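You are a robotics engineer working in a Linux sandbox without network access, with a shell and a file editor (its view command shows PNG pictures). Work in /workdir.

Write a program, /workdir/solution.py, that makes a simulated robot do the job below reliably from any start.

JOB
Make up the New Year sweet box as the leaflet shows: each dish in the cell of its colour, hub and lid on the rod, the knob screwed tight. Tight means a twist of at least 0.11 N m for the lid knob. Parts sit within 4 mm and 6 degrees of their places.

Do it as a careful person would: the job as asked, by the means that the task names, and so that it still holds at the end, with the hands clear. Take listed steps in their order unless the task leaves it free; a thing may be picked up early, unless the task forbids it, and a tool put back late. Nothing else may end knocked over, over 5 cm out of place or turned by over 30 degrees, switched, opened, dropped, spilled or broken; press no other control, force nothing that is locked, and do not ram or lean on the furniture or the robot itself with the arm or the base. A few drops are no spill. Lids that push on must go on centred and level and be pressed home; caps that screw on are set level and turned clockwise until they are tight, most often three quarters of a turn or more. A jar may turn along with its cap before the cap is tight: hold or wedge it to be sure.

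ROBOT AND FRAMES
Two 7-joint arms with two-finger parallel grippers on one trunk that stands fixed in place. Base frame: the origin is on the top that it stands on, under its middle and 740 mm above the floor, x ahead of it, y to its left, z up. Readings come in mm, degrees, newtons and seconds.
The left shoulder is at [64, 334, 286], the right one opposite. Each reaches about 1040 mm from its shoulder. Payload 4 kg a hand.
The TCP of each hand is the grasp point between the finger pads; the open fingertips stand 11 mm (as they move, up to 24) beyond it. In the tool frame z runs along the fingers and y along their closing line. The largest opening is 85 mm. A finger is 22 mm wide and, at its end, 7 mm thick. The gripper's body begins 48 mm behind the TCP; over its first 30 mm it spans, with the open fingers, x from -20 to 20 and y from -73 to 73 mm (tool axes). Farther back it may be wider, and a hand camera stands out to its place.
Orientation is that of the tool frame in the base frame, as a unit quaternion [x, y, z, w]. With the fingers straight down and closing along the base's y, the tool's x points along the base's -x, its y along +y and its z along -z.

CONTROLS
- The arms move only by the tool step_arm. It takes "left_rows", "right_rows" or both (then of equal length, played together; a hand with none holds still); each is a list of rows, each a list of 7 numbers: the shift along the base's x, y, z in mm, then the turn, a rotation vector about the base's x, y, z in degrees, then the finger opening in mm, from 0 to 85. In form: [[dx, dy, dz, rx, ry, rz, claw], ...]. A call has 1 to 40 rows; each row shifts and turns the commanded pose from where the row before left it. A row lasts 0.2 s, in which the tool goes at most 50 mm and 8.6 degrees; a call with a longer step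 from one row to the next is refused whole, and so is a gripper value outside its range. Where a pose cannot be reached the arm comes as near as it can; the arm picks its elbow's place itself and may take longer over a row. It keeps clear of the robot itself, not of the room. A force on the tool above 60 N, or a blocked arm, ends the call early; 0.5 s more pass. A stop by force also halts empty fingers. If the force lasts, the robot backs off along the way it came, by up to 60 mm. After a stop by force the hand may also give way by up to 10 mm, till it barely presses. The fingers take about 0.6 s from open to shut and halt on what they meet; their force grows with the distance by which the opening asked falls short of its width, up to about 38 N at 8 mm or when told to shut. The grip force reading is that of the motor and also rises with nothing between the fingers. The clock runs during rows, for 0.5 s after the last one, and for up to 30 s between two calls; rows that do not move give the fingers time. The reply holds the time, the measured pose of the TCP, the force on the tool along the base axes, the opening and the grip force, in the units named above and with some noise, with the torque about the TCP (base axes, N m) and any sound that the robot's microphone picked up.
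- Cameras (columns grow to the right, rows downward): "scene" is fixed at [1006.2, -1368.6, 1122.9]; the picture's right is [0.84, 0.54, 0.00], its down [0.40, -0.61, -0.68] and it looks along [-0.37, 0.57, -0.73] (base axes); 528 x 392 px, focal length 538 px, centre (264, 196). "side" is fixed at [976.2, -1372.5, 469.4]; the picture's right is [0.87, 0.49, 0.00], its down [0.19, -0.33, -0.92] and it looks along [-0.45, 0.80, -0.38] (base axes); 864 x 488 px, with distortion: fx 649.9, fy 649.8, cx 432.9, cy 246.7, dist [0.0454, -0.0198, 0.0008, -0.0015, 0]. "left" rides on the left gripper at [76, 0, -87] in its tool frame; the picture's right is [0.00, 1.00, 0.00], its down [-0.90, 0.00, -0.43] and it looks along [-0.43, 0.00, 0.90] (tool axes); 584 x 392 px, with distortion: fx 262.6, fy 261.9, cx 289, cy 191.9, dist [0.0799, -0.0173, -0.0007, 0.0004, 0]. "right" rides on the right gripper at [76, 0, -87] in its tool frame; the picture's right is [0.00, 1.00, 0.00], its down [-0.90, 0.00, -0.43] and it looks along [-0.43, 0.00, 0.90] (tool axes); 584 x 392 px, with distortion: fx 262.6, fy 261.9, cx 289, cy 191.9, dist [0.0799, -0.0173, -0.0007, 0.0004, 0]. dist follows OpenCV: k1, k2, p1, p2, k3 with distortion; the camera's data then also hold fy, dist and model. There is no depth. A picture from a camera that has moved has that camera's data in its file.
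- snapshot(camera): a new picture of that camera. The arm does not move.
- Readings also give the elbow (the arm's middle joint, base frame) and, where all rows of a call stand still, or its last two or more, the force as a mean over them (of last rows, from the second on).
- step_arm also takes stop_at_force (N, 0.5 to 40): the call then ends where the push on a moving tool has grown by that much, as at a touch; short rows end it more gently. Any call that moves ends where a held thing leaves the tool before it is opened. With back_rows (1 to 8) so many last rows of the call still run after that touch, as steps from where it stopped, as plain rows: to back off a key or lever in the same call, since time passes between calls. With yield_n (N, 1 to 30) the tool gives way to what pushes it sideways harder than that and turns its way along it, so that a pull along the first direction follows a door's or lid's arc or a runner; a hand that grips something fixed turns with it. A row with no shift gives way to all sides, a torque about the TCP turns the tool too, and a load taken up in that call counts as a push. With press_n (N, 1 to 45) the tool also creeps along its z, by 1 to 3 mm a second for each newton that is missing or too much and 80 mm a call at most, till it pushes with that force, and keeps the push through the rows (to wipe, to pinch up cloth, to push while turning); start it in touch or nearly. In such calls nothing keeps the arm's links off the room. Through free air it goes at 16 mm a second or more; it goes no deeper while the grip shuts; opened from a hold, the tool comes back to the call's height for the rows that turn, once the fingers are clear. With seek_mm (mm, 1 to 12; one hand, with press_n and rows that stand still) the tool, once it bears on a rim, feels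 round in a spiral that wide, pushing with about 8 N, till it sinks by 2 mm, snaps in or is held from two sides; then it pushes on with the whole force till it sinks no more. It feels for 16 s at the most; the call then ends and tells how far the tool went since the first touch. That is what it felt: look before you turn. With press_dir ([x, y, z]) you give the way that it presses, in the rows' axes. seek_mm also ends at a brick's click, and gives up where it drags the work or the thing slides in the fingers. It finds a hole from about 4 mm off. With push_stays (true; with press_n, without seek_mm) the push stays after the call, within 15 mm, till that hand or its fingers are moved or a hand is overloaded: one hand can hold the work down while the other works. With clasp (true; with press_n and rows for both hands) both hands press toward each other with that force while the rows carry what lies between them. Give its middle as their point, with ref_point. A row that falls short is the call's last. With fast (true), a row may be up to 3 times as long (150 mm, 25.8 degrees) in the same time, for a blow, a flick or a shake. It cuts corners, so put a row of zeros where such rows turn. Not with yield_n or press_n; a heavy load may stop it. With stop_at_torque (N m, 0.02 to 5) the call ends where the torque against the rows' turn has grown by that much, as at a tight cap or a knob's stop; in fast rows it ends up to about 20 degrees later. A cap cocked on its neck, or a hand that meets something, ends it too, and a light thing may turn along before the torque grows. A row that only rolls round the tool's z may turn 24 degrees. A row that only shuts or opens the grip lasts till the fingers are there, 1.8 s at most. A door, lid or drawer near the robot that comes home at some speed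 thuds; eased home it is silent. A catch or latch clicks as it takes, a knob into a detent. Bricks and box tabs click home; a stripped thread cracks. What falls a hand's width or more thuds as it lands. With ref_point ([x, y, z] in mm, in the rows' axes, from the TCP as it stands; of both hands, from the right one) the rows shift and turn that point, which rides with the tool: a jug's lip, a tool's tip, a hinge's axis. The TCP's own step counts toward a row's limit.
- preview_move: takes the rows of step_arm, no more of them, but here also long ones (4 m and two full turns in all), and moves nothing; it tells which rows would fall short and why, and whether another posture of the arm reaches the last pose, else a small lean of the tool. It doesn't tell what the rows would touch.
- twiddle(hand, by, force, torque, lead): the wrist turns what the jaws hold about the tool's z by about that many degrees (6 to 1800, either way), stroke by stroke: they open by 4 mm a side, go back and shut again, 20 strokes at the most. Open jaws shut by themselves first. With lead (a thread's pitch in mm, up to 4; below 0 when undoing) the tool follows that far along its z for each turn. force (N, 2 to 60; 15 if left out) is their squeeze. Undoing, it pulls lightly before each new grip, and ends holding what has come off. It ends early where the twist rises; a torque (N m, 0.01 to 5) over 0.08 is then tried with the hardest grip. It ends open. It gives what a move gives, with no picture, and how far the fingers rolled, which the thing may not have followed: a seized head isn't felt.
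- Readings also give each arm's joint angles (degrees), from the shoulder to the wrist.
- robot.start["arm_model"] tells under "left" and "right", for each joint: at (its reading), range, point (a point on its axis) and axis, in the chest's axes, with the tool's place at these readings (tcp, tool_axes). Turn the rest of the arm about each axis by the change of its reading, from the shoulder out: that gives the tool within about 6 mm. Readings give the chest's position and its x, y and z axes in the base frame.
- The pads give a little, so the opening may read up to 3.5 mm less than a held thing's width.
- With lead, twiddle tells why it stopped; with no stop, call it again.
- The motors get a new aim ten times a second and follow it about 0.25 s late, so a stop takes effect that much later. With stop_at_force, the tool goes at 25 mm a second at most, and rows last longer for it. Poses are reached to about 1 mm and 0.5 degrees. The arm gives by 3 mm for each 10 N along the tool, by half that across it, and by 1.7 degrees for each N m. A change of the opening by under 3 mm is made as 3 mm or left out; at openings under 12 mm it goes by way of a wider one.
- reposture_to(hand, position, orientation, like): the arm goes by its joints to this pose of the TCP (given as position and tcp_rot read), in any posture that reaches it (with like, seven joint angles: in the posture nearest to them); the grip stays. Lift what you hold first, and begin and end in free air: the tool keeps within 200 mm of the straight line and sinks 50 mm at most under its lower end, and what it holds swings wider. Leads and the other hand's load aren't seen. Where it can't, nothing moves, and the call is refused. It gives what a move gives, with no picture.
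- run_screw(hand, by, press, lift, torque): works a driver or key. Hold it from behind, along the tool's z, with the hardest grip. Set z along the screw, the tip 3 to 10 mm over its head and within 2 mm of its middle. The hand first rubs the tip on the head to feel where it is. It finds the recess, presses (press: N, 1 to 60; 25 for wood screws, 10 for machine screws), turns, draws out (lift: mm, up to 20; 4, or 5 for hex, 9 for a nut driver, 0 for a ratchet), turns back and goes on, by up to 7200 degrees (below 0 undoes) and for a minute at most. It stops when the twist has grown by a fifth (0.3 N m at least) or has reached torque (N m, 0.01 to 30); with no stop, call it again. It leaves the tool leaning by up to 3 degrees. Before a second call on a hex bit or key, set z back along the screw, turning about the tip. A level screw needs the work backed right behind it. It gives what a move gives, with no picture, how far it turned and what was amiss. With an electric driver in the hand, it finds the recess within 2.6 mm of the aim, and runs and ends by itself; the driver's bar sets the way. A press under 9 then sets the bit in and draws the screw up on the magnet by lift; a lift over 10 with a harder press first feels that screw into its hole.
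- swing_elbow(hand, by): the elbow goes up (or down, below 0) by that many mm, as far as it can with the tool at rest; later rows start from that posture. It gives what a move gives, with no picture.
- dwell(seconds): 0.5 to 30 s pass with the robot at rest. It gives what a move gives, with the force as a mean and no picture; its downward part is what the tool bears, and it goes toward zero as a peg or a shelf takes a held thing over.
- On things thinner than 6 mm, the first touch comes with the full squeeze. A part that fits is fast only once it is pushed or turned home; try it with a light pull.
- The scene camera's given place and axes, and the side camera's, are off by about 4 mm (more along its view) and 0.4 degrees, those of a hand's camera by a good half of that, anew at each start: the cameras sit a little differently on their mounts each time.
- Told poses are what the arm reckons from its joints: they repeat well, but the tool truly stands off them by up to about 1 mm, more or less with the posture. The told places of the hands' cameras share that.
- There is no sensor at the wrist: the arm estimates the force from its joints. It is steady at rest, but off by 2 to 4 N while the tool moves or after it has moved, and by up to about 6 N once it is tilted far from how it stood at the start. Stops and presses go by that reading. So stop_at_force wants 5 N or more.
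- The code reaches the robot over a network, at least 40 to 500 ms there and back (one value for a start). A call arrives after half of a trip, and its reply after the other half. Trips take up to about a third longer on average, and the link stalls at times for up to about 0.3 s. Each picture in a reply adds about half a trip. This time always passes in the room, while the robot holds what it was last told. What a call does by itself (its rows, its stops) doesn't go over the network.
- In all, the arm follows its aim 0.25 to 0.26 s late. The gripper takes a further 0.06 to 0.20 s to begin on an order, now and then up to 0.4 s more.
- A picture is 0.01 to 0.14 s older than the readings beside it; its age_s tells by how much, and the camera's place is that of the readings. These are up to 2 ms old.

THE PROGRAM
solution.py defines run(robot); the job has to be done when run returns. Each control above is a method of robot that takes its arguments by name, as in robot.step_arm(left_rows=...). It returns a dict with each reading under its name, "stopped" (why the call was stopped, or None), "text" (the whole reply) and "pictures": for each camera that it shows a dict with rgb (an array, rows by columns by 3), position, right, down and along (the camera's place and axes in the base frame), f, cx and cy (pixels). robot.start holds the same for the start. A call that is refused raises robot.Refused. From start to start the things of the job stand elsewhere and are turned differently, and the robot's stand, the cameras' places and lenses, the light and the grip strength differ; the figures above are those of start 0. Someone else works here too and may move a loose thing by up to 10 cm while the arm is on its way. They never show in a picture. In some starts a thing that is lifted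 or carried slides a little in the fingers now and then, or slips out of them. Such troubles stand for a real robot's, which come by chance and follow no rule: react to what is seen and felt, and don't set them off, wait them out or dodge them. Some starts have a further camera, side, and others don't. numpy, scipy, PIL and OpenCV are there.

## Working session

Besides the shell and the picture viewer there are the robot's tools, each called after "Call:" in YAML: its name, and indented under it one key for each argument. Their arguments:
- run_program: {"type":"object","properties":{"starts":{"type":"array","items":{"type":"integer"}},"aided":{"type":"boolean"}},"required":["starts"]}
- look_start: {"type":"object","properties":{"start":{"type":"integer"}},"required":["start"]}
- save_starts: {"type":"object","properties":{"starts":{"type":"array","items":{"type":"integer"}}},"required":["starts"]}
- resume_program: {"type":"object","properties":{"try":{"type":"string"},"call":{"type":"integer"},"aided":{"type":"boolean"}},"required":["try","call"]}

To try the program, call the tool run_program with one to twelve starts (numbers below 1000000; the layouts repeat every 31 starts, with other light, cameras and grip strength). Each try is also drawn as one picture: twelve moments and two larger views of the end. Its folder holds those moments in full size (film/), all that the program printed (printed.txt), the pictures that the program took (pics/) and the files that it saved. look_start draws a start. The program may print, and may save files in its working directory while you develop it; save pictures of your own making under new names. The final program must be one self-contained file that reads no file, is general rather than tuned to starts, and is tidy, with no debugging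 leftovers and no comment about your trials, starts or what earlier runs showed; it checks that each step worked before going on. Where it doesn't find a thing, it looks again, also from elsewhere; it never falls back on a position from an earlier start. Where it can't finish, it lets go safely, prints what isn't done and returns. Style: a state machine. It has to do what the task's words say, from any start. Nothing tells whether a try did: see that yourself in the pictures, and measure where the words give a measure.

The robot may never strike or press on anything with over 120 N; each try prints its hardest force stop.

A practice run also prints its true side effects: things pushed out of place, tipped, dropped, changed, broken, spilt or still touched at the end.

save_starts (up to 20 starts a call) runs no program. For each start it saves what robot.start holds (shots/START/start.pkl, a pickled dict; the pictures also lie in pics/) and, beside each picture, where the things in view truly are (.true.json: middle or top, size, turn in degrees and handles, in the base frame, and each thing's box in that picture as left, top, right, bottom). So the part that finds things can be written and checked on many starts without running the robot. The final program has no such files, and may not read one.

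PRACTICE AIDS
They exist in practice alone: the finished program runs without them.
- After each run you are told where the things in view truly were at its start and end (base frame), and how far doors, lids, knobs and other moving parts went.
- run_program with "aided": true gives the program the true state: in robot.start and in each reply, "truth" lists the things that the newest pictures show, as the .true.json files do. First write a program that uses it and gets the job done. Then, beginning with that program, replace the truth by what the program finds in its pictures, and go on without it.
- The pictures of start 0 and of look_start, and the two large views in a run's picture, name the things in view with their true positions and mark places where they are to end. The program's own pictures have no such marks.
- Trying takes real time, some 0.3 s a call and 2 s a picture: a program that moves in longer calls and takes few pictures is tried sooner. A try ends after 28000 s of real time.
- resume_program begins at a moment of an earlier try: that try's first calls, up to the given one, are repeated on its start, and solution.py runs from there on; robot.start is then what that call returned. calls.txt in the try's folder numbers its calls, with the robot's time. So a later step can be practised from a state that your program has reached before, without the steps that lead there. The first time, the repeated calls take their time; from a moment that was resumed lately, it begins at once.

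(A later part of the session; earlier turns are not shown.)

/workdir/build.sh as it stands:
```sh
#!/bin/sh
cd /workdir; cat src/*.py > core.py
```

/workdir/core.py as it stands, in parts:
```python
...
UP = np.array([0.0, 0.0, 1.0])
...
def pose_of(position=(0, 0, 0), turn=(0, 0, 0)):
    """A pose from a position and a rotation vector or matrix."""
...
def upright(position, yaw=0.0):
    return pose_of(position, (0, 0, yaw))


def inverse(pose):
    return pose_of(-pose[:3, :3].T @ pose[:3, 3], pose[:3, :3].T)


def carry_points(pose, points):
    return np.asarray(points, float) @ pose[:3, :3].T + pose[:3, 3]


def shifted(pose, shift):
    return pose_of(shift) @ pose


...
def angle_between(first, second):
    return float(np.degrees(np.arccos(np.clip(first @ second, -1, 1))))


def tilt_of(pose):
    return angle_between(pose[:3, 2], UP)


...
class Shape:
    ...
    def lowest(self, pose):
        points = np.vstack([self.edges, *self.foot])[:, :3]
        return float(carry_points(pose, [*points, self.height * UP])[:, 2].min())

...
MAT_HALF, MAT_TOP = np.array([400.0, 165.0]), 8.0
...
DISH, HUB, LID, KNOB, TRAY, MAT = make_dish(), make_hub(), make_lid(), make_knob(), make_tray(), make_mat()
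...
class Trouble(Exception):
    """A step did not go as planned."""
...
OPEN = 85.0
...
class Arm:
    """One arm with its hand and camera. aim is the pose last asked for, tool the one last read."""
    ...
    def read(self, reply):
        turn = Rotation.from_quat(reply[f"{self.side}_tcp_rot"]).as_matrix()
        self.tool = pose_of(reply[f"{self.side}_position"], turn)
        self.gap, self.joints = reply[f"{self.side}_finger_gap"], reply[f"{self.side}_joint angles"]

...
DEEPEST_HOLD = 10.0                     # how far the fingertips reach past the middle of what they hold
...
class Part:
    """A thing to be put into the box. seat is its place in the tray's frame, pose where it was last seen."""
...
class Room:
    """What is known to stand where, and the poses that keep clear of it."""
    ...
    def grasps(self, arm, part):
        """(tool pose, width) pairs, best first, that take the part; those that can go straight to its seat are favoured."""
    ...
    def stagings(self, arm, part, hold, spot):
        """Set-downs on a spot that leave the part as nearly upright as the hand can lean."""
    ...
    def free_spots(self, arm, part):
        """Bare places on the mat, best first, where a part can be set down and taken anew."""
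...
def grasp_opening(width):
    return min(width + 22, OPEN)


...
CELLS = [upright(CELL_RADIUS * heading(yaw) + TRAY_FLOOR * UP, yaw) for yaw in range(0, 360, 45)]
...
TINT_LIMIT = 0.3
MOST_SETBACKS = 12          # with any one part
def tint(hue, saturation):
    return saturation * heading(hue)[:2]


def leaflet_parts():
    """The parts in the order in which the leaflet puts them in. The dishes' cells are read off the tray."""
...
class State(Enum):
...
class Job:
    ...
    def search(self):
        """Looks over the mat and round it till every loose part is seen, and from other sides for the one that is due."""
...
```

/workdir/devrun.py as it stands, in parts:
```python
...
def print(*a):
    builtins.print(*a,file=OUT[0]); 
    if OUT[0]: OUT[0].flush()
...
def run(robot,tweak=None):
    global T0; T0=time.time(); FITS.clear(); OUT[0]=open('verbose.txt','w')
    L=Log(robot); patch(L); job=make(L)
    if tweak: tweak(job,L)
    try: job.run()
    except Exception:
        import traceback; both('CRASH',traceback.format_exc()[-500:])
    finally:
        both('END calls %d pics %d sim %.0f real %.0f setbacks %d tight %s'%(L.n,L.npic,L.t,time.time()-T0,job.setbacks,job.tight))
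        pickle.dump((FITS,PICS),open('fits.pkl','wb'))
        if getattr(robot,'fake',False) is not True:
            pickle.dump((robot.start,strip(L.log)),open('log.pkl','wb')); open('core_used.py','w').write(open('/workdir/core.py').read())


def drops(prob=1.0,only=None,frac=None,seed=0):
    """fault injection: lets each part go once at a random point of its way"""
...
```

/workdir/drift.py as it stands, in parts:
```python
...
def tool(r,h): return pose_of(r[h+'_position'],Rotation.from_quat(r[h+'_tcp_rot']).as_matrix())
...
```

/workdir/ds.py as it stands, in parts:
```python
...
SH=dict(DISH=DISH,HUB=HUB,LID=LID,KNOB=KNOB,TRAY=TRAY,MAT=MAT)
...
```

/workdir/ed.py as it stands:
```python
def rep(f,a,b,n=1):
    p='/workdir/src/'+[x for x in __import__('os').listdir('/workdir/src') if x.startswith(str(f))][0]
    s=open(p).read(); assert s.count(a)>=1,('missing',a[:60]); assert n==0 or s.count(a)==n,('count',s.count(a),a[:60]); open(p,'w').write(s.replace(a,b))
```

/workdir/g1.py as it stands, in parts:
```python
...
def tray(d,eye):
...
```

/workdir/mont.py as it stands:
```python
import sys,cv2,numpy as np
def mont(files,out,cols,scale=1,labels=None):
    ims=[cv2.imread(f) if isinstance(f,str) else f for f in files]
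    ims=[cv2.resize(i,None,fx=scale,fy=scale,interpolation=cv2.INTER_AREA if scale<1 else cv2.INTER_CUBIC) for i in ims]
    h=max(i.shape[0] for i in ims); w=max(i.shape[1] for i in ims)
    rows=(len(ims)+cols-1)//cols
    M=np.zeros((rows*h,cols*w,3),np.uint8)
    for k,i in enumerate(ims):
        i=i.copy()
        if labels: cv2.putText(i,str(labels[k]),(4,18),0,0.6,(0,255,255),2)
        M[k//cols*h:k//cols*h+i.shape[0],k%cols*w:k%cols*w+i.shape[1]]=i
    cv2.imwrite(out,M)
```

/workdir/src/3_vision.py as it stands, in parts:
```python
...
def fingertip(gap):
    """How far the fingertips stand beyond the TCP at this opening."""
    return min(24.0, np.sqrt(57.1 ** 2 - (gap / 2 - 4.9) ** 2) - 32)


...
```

```bash
cd /workdir; sed -n '/== pick/,/== trace/p' runs/021_start5/verbose.txt | head -70 | grep -v "fit " | cut -c1-230
```

```text
== pick melon seed dish (call 32, 334s, real 184)
>> pick, melon seed dish: there is no grasp in reach
== recover melon seed dish (call 32, 334s, real 184)
   #33 367s step[10] r [462.6, -11.6, 285.9] gap 85.2 F [0.1, 2.7, -0.2] q [15, 35, -44, 71, 24, 83, 102] 
== take_over melon seed dish (call 33, 367s, real 206)
   #34 370s step[9] r [295.1, -144.2, 400.7] gap 85.2 F [2.8, 2.3, -1.0] q [-12, -1, -49, 90, -1, 91, 122] 
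   #35 373s step[15] r [245.7, -565.2, 400.3] gap 85.2 F [1.3, 1.2, -1.7] q [-52, -2, 0, 91, 0, 91, 120] 
== study_tray melon seed dish (call 35, 373s, real 211)
   #36 376s step[7] l [354.4, 602.0, 375.2] gap 85.2 F [-1.2, 0.2, 0.2] q [-10, 13, 43, 82, -9, 88, 130] 
   REPOSTURE like [42.8, 12.0, 0.0, 85.0, 0.0, 85.0, 120.0]
   #37 376s repo[0] l [353.9, 601.9, 375.5] gap 85.2 F [-0.7, -0.5, 1.4] q [-8, 14, 46, 82, -10, 88, 131] 
   #39 382s step[26] l [326.5, -17.3, 247.2] gap 85.2 F [0.1, -0.6, 0.5] q [48, 27, 2, 84, -9, 78, 140] 
   #42 392s step[20] l [262.6, 44.7, 178.3] gap 85.2 F [0.9, 0.1, 0.0] q [65, 10, 20, 125, -18, 37, 51] 
   #45 398s step[20] l [215.2, -26.5, 178.3] gap 85.2 F [0.4, -0.3, 0.6] q [110, 24, 46, 111, -7, 51, -78] 
   #48 408s step[36] l [257.9, -10.0, 187.4] gap 85.2 F [-0.7, 0.0, 0.3] q [66, 17, -1, 112, 13, 47, 108] 
      mount [-1.23  0.85  1.43] [-0.06 -0.25  0.05] white [1.02 0.99 0.99] tray (270.2 -13.3 7.9) yaw 44.6 tilt 0.1
      cells [('kumq', 135, 27, 0.74), ('gree', 90, 67, 0.44), ('melo', 45, 212, 0.01), ('red ', 0, 2, 0.79), ('haw ', 315, 333, 0.37), ('drie', 270, 267, 0.38), ('lotu', 225, 49, 0.72), ('pean', 180, 222, 0.72)]
== trace melon seed dish (call 49, 408s, real 247)
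== pick melon seed dish (call 58, 459s, real 394)
   #60 493s step[15] l [470.1, -171.1, 87.8] gap 85.2 F [0.1, -0.8, 1.2] q [78, 57, 52, 77, -49, 54, -63] 
   #62 496s step[5] l [475.1, -175.1, 59.6] gap 85.2 F [0.0, -1.2, 0.8] q [77, 59, 50, 77, -52, 52, -61] 
   #63 498s step[6] l [479.1, -179.5, 38.3] gap 85.2 F [0.3, 0.1, 0.0] q [76, 62, 49, 76, -53, 50, -61] 
   #64 499s step[2] l [478.9, -179.6, 38.6] gap 85.2 F [0.3, 0.2, 0.2] q [76, 62, 49, 76, -53, 50, -61] 
   #65 501s step[5] l [478.9, -179.6, 38.8] gap 68.4 F [0.5, -0.1, 0.0] q [76, 62, 49, 76, -53, 50, -61] 
== stage melon seed dish (call 65, 501s, real 426)
   #67 506s step[20] l [377.0, -165.0, 126.8] gap 68.4 F [0.8, -0.9, -0.1] q [49, 55, 28, 81, -73, 83, -44] 
   #69 507s step[3] l [377.7, -162.0, 118.7] gap 68.4 F [1.1, -1.5, -1.1] q [48, 56, 28, 81, -73, 84, -42] 
   #70 510s step[11] l [379.0, -162.0, 66.9] gap 68.4 F [0.0, -1.2, 4.7] q [48, 61, 27, 82, -76, 81, -38] 
   #71 512s step[5] l [379.6, -163.0, 63.8] gap 68.4 F [1.0, -1.3, -0.7] q [49, 60, 27, 82, -76, 79, -38] ["stopped in row 5 (left hand): the force on the tool changed by as much as was asked; the commanded pose now lies on the ro
   #72 514s step[5] l [380.5, -163.0, 63.0] gap 68.4 F [0.5, -1.3, 0.0] q [49, 61, 27, 82, -75, 79, -39] ["stopped in row 4 (left hand): the force on the tool changed by as much as was asked; the commanded pose now lies on the row
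   #74 516s step[11] l [333.0, -192.0, 124.0] gap 68.4 F [1.0, -1.2, -0.9] q [53, 54, 26, 85, -74, 79, -44] 
   #76 518s step[3] l [332.8, -192.3, 118.4] gap 68.4 F [0.6, -1.2, -0.4] q [52, 55, 26, 85, -75, 79, -42] 
   #77 521s step[11] l [333.5, -191.1, 64.5] gap 68.4 F [0.7, -2.2, -1.2] q [52, 60, 24, 85, -78, 77, -37] 
   #78 523s step[5] l [333.0, -191.0, 53.8] gap 68.4 F [0.5, -0.4, 1.0] q [52, 61, 24, 85, -78, 77, -36] 
   #79 525s step[5] l [333.0, -191.0, 53.8] gap 82.0 F [0.8, -0.4, 0.3] q [52, 61, 24, 85, -78, 77, -36] 
   #80 527s step[6] l [332.8, -191.1, 83.5] gap 82.0 F [0.1, -0.9, -0.5] q [52, 58, 26, 85, -77, 78, -39] 
   #81 529s step[7] l [332.9, -191.0, 118.3] gap 85.2 F [0.8, -1.5, -1.2] q [53, 55, 26, 85, -75, 79, -43] 
== trace melon seed dish (call 81, 529s, real 465)
== pick melon seed dish (call 87, 539s, real 514)
   #88 preview left hand would fall short: row 10, 11 (row 10: the arm would meet the other arm; short by 32.0 mm and 0.0 degrees; no clear posture reaches the last pose from here; it d
   #89 preview left hand would fall short: row 14, 15 (row 14: the arm would meet the other arm; short by 32.0 mm and 0.0 degrees; no clear posture reaches the last pose from here; it d
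   #90 preview left hand would fall short: row 8, 9, 10, 11 (row 8: the arm would meet the other arm; short by 7.0 mm and 8.0 degrees; no clear posture reaches the last pose from here; 
   #91 preview left hand would fall short: row 9, 10, 11 (row 9: the arm would meet the other arm; short by 22.0 mm and 1.0 degrees; no clear posture reaches the last pose from here; it
   #92 preview left hand would fall short: row 12, 13, 14, 15 (row 12: the arm would meet the other arm; short by 3.0 mm and 6.0 degrees; no clear posture reaches the last pose from her
   #93 preview left hand would fall short: row 12, 13, 14, 15 (row 12: the arm would meet the other arm; short by 4.0 mm and 8.0 degrees; no clear posture reaches the last pose from her
   #95 574s step[19] l [295.7, -219.0, 96.4] gap 85.2 F [-0.6, -0.3, 0.1] q [89, 62, 24, 54, 7, 78, 53] 
   #97 577s step[5] l [298.3, -222.0, 69.5] gap 37.6 F [-0.5, -0.8, 0.6] q [89, 64, 24, 55, 7, 76, 51] 
   #98 580s step[6] l [300.0, -222.7, 58.4] gap 37.6 F [-0.8, 0.6, -0.4] q [103, 78, 74, 56, -41, 83, 76] ["left hand out of reach, approached as far as the arm can: row 4 (row 4: the arm would meet the robot's body; short by 3.0 
   #99 581s step[3] l [299.8, -222.9, 57.6] gap 37.6 F [-1.4, 0.5, -0.5] q [103, 78, 74, 56, -41, 83, 76] ["left hand out of reach, approached as far as the arm can: row 1 (row 1: the arm would meet the robot's body; short by 3.0 
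>> pick, melon seed dish: the fingers met something on the way down
== recover melon seed dish (call 99, 581s, real 547)
   #100 583s step[6] l [296.9, -220.4, 87.3] gap 37.6 F [-1.3, 0.5, 0.1] q [104, 76, 74, 56, -39, 84, 76] 
   #101 585s step[7] l [297.1, -220.6, 122.2] gap 84.8 F [-0.1, 0.5, 0.7] q [103, 73, 76, 54, -38, 88, 77] 
== trace melon seed dish (call 101, 585s, real 550)
== pick melon seed dish (call 107, 594s, real 601)
```

```bash
cd /workdir; cat > q2.py <<'E'
from ds import *
import re
W={p.name[:4]:p.tint for p in leaflet_parts()}
for f in sorted(glob.glob('runs/0*/verbose.txt')):
    m=re.search(r'cells (\[.*\])',open(f).read())
    if m:
        d=[np.linalg.norm(tint(h,s)-W[a]) for a,y,h,s in eval(m.group(1))]; print(f[5:16],'%.2f'%max(d),end='; ')
E
python q2.py; cat > q3.py <<'E'
from ds import *
from multiprocessing import Pool
class FR:
    Refused=Exception
    def __init__(s): s.start=pickle.load(open('shots/1/start.pkl','rb'))
def rest(shape,att,xy):
    p=pose_of(turn=att); return shifted(p,np.r_[xy,8]-np.r_[carry_points(p,shape.middle)[:2],shape.lowest(p)])
def stable(shape):
    from scipy.spatial import ConvexHull
    pts=np.vstack([shape.edges,*shape.foot])[:,:3]; com=np.array([2. if shape is DISH else 0,0,.55*shape.deck+1]); h=ConvexHull(pts); out=[]
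    for eq,s in zip(h.equations,h.simplices):
        n=eq[:3]; foot=com-(com@n+eq[3])*n
        if (h.equations[:,:3]@foot+h.equations[:,3]).max()<1e-3 and not any(angle_between(n,o)<15 for o in out): out.append(n)
    return out
def work(a):
    name,n=a; shape=SH[name]; r=FR(); arms=Arm(r,'right'),Arm(r,'left'); arm=arms[0]; room=Room(arms)
    room.tray=upright((577,-605,8)); room.mat=upright((552,-602,8),-45); rng=np.random.default_rng(1)
    part=Part('x',shape,None,CELLS[0],35); room.parts=[part]; res=[]
    base=Rotation.align_vectors([-UP],[n])[0].as_matrix()
    for k in range(10):
        while True:
            xy=carry_points(room.mat,(rng.uniform(-380,100),rng.uniform(-150,150),0))[:2]
            if np.linalg.norm(xy-room.tray[:2,3])>165: break
        part.pose=rest(shape,upright((0,0,0),rng.uniform(0,360))[:3,:3]@base,xy); arm.load=None
        g=room.grasps(arm,part)
        if not g: res.append('--'); continue
        tool,arm.load=g[0]; hold=inverse(tool)@part.pose; arm.tool=tool
        st=room.stagings(arm,part,hold,room.free_spots(arm,part)[0])
        res.append('%d:%s'%(arm.load,'%.0f'%tilt_of(min(st,key=lambda s:s[0])[1]@hold) if st else 'x'))
    return '%s n %s tilt %.0f  %s'%(name,n.round(1),tilt_of(part.pose),' '.join(res))
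A=[('DISH',n) for n in stable(DISH) if n[2]>-.5]+[(k,np.array([np.sin(np.radians(t)),0,-np.cos(np.radians(t))])) for k in('HUB','KNOB') for t in (90,130,180)]
if __name__=='__main__':
    print()
    for r in Pool(2).imap(work,A): print(r,flush=True)
E
OMP_NUM_THREADS=1 python q3.py
```

```text
013_start2/ 0.10; 013_start4/ 0.11; 013_start5/ 0.12; 013_start8/ 0.12; 014_start10 0.13; 014_start13 0.15; 014_start19 0.18; 014_start22 0.12; 014_start26 0.10; 014_start29 0.15; 014_start3/ 0.10; 014_start4/ 0.11; 014_start6/ 0.11; 014_start8/ 0.11; 017_start1/ 0.10; 017_start2/ 0.10; 017_start3/ 0.09; 017_start4/ 0.12; 017_start5/ 0.12; 017_start7/ 0.13; 018_start2/ 0.23; 019_start5/ 0.52; 020_start1/ 0.66; 021_start5/ 0.53; 022_start1/ 0.70; 
DISH n [ 0.2 -0.4  0.9] tilt 152  68:76 68:52 68:82 68:82 68:64 68:58 68:82 68:52 68:112 68:58
DISH n [0.2 0.4 0.9] tilt 152  68:70 68:70 68:64 68:82 68:58 68:52 68:82 68:58 68:112 68:58
DISH n [0.6 0.  0.8] tilt 146  -- -- -- -- -- -- -- -- -- --
DISH n [-0.4  0.9  0. ] tilt 90  15:0 15:0 15:0 15:4 15:0 15:0 15:0 15:4 15:0 15:4
DISH n [-0.3  0.7  0.7] tilt 133  68:46 68:58 68:46 68:46 68:46 68:82 68:46 68:46 68:46 68:58
DISH n [-1. -0. -0.] tilt 90  15:0 15:4 15:0 15:4 15:0 15:16 15:4 15:0 15:0 15:16
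DISH n [-0.5 -0.   0.8] tilt 148  -- -- -- -- -- -- -- -- -- --
DISH n [-0.3 -0.7  0.7] tilt 133  68:52 68:52 68:58 68:46 68:76 68:88 68:64 68:70 68:46 68:82
DISH n [ 0. -0.  1.] tilt 180  68:82 68:82 68:82 68:82 68:82 68:82 68:82 68:82 68:82 68:82
DISH n [1. 0. 0.] tilt 90  15:22 15:0 15:4 15:22 15:0 15:0 15:16 15:0 15:34 15:0
DISH n [-0.4 -0.9  0. ] tilt 90  15:4 15:10 15:10 15:0 15:34 15:0 15:10 15:34 15:0 15:16
HUB n [ 1.  0. -0.] tilt 90  57:16 57:0 57:4 57:16 57:0 57:0 57:16 57:0 57:40 57:0
HUB n [0.8 0.  0.6] tilt 130  57:52 57:34 57:40 57:52 57:34 57:34 57:46 57:34 57:70 57:34
HUB n [0. 0. 1.] tilt 180  57:82 57:82 57:82 57:82 57:82 57:82 57:82 57:82 57:82 57:82
KNOB n [ 1.  0. -0.] tilt 90  29:32 29:20 29:26 29:38 29:14 29:14 29:38 29:14 29:48 29:14
KNOB n [0.8 0.  0.6] tilt 130  29:66 29:54 29:54 29:66 29:36 29:34 29:66 29:36 29:90 29:36
KNOB n [0. 0. 1.] tilt 180  29:82 29:82 29:82 29:82 29:82 29:82 29:88 29:88 29:82 29:88
```

```bash
cd /workdir; cat > p6.py <<'E'
from ed import rep
rep(5,'''    lowest = tool[2, 3] - 11 * abs(tool[2, 0]) - abs(tool[2, 1]) * (width / 2 + 18)
    return (MAT_TOP + 1.5 - lowest) / tool[2, 2]
''','''    spare = tool[2, 3] - 11 * abs(tool[2, 0]) - MAT_TOP - 1.5
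    return min((abs(tool[2, 1]) * (gap / 2 + 7) - spare) / tool[2, 2] + fingertip(width) - fingertip(gap)
               for gap in (width, grasp_opening(width)))
''')
rep(5,'''def grasp_opening(width):
    return min(width + 22, OPEN)


''','')
rep(5,'''def depth_to_mat(''','''def grasp_opening(width):
    return min(width + 22, OPEN)


def depth_to_mat(''')
rep(5,'tool[2, 2] < -0.6 and (depth := min(DEEPEST_HOLD, depth_to_mat(tool, shape.waist))) > 2','tool[2, 2] < -0.55 and (depth := min(DEEPEST_HOLD, depth_to_mat(tool, shape.waist))) > 0')
rep(6,'''        state = State.CHOOSE
        while state is not State.DONE:
            try:
''','''        state, steps = State.CHOOSE, 0
        while state is not State.DONE:
            state, steps = state if steps < MOST_STEPS else State.GIVE_UP, steps + 1
            try:
''')
rep(6,'''                self.trouble, self.setbacks = trouble, self.setbacks + 1
                state = State.RECOVER if self.setbacks < 4 * MOST_SETBACKS else State.GIVE_UP
''','''                state, self.trouble = State.RECOVER, trouble
''')
rep(6,'self.setbacks, self.turns = 0, 0.0','self.turns = 0.0')
rep(6,'''MOST_SETBACKS = 12          # with any one part
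''','''MOST_SETBACKS = 12          # with any one part
MOST_STEPS = 360            # of the state machine
''')
rep(6,'''            for dish, cell in zip(self.dishes, cells):
''','''            if np.linalg.norm(wanted - seen[cells], axis=1).max() > 1.5 * TINT_LIMIT:
                raise Trouble("the cells do not show the leaflet's colours")
            for dish, cell in zip(self.dishes, cells):
''')
E
python p6.py && ./build.sh && sed -i 's/job.setbacks,job.tight/sum(p.setbacks for p in job.parts),job.tight/' devrun.py && OMP_NUM_THREADS=1 python q3.py | cut -c1-90
cat > solution.py <<'E'
import sys; sys.path.insert(0,'/workdir')
import devrun
def run(robot):
    devrun.run(robot, devrun.drops(prob=0.5, seed=1))
E
```

```text
DISH n [ 0.2 -0.4  0.9] tilt 152  68:76 68:52 68:82 68:82 68:64 68:58 68:82 68:52 68:112 6
DISH n [0.2 0.4 0.9] tilt 152  68:70 68:70 68:64 68:82 68:58 68:52 68:82 68:58 68:112 68:5
DISH n [0.6 0.  0.8] tilt 146  68:124 68:124 68:124 68:124 68:124 -- 68:118 68:124 68:124 
DISH n [-0.4  0.9  0. ] tilt 90  15:0 15:0 15:0 15:4 15:0 15:0 15:0 15:4 15:0 15:4
DISH n [-0.3  0.7  0.7] tilt 133  68:34 68:34 68:34 68:40 68:34 68:82 68:40 68:34 68:40 68
DISH n [-1. -0. -0.] tilt 90  15:0 15:4 15:0 15:4 15:0 15:16 15:4 15:0 15:0 15:16
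DISH n [-0.5 -0.   0.8] tilt 148  68:106 68:112 68:112 68:100 68:112 68:112 68:100 68:112 
DISH n [-0.3 -0.7  0.7] tilt 133  68:34 68:52 68:58 68:34 68:76 68:34 68:64 68:70 68:34 68
DISH n [ 0. -0.  1.] tilt 180  68:76 68:76 68:82 68:76 68:82 68:76 68:76 68:82 68:76 68:82
DISH n [1. 0. 0.] tilt 90  15:22 15:0 15:4 15:22 15:0 15:0 15:16 15:0 15:34 15:0
DISH n [-0.4 -0.9  0. ] tilt 90  15:4 15:10 15:10 15:0 68:40 15:0 15:10 68:28 15:0 15:16
HUB n [ 1.  0. -0.] tilt 90  57:16 57:0 57:4 57:16 57:0 57:0 57:16 57:0 57:28 57:0
HUB n [0.8 0.  0.6] tilt 130  57:52 57:28 57:40 57:46 57:34 57:34 57:46 57:34 57:70 57:34
HUB n [0. 0. 1.] tilt 180  57:76 57:76 57:76 57:76 57:76 57:76 57:82 57:76 57:76 57:82
KNOB n [ 1.  0. -0.] tilt 90  29:32 29:20 29:26 29:22 29:14 29:14 29:22 29:14 29:48 29:14
KNOB n [0.8 0.  0.6] tilt 130  29:66 29:54 29:46 29:66 29:36 29:34 29:66 29:36 29:90 29:36
KNOB n [0. 0. 1.] tilt 180  29:76 29:76 29:82 29:76 29:76 29:82 29:88 29:88 29:82 29:88
```

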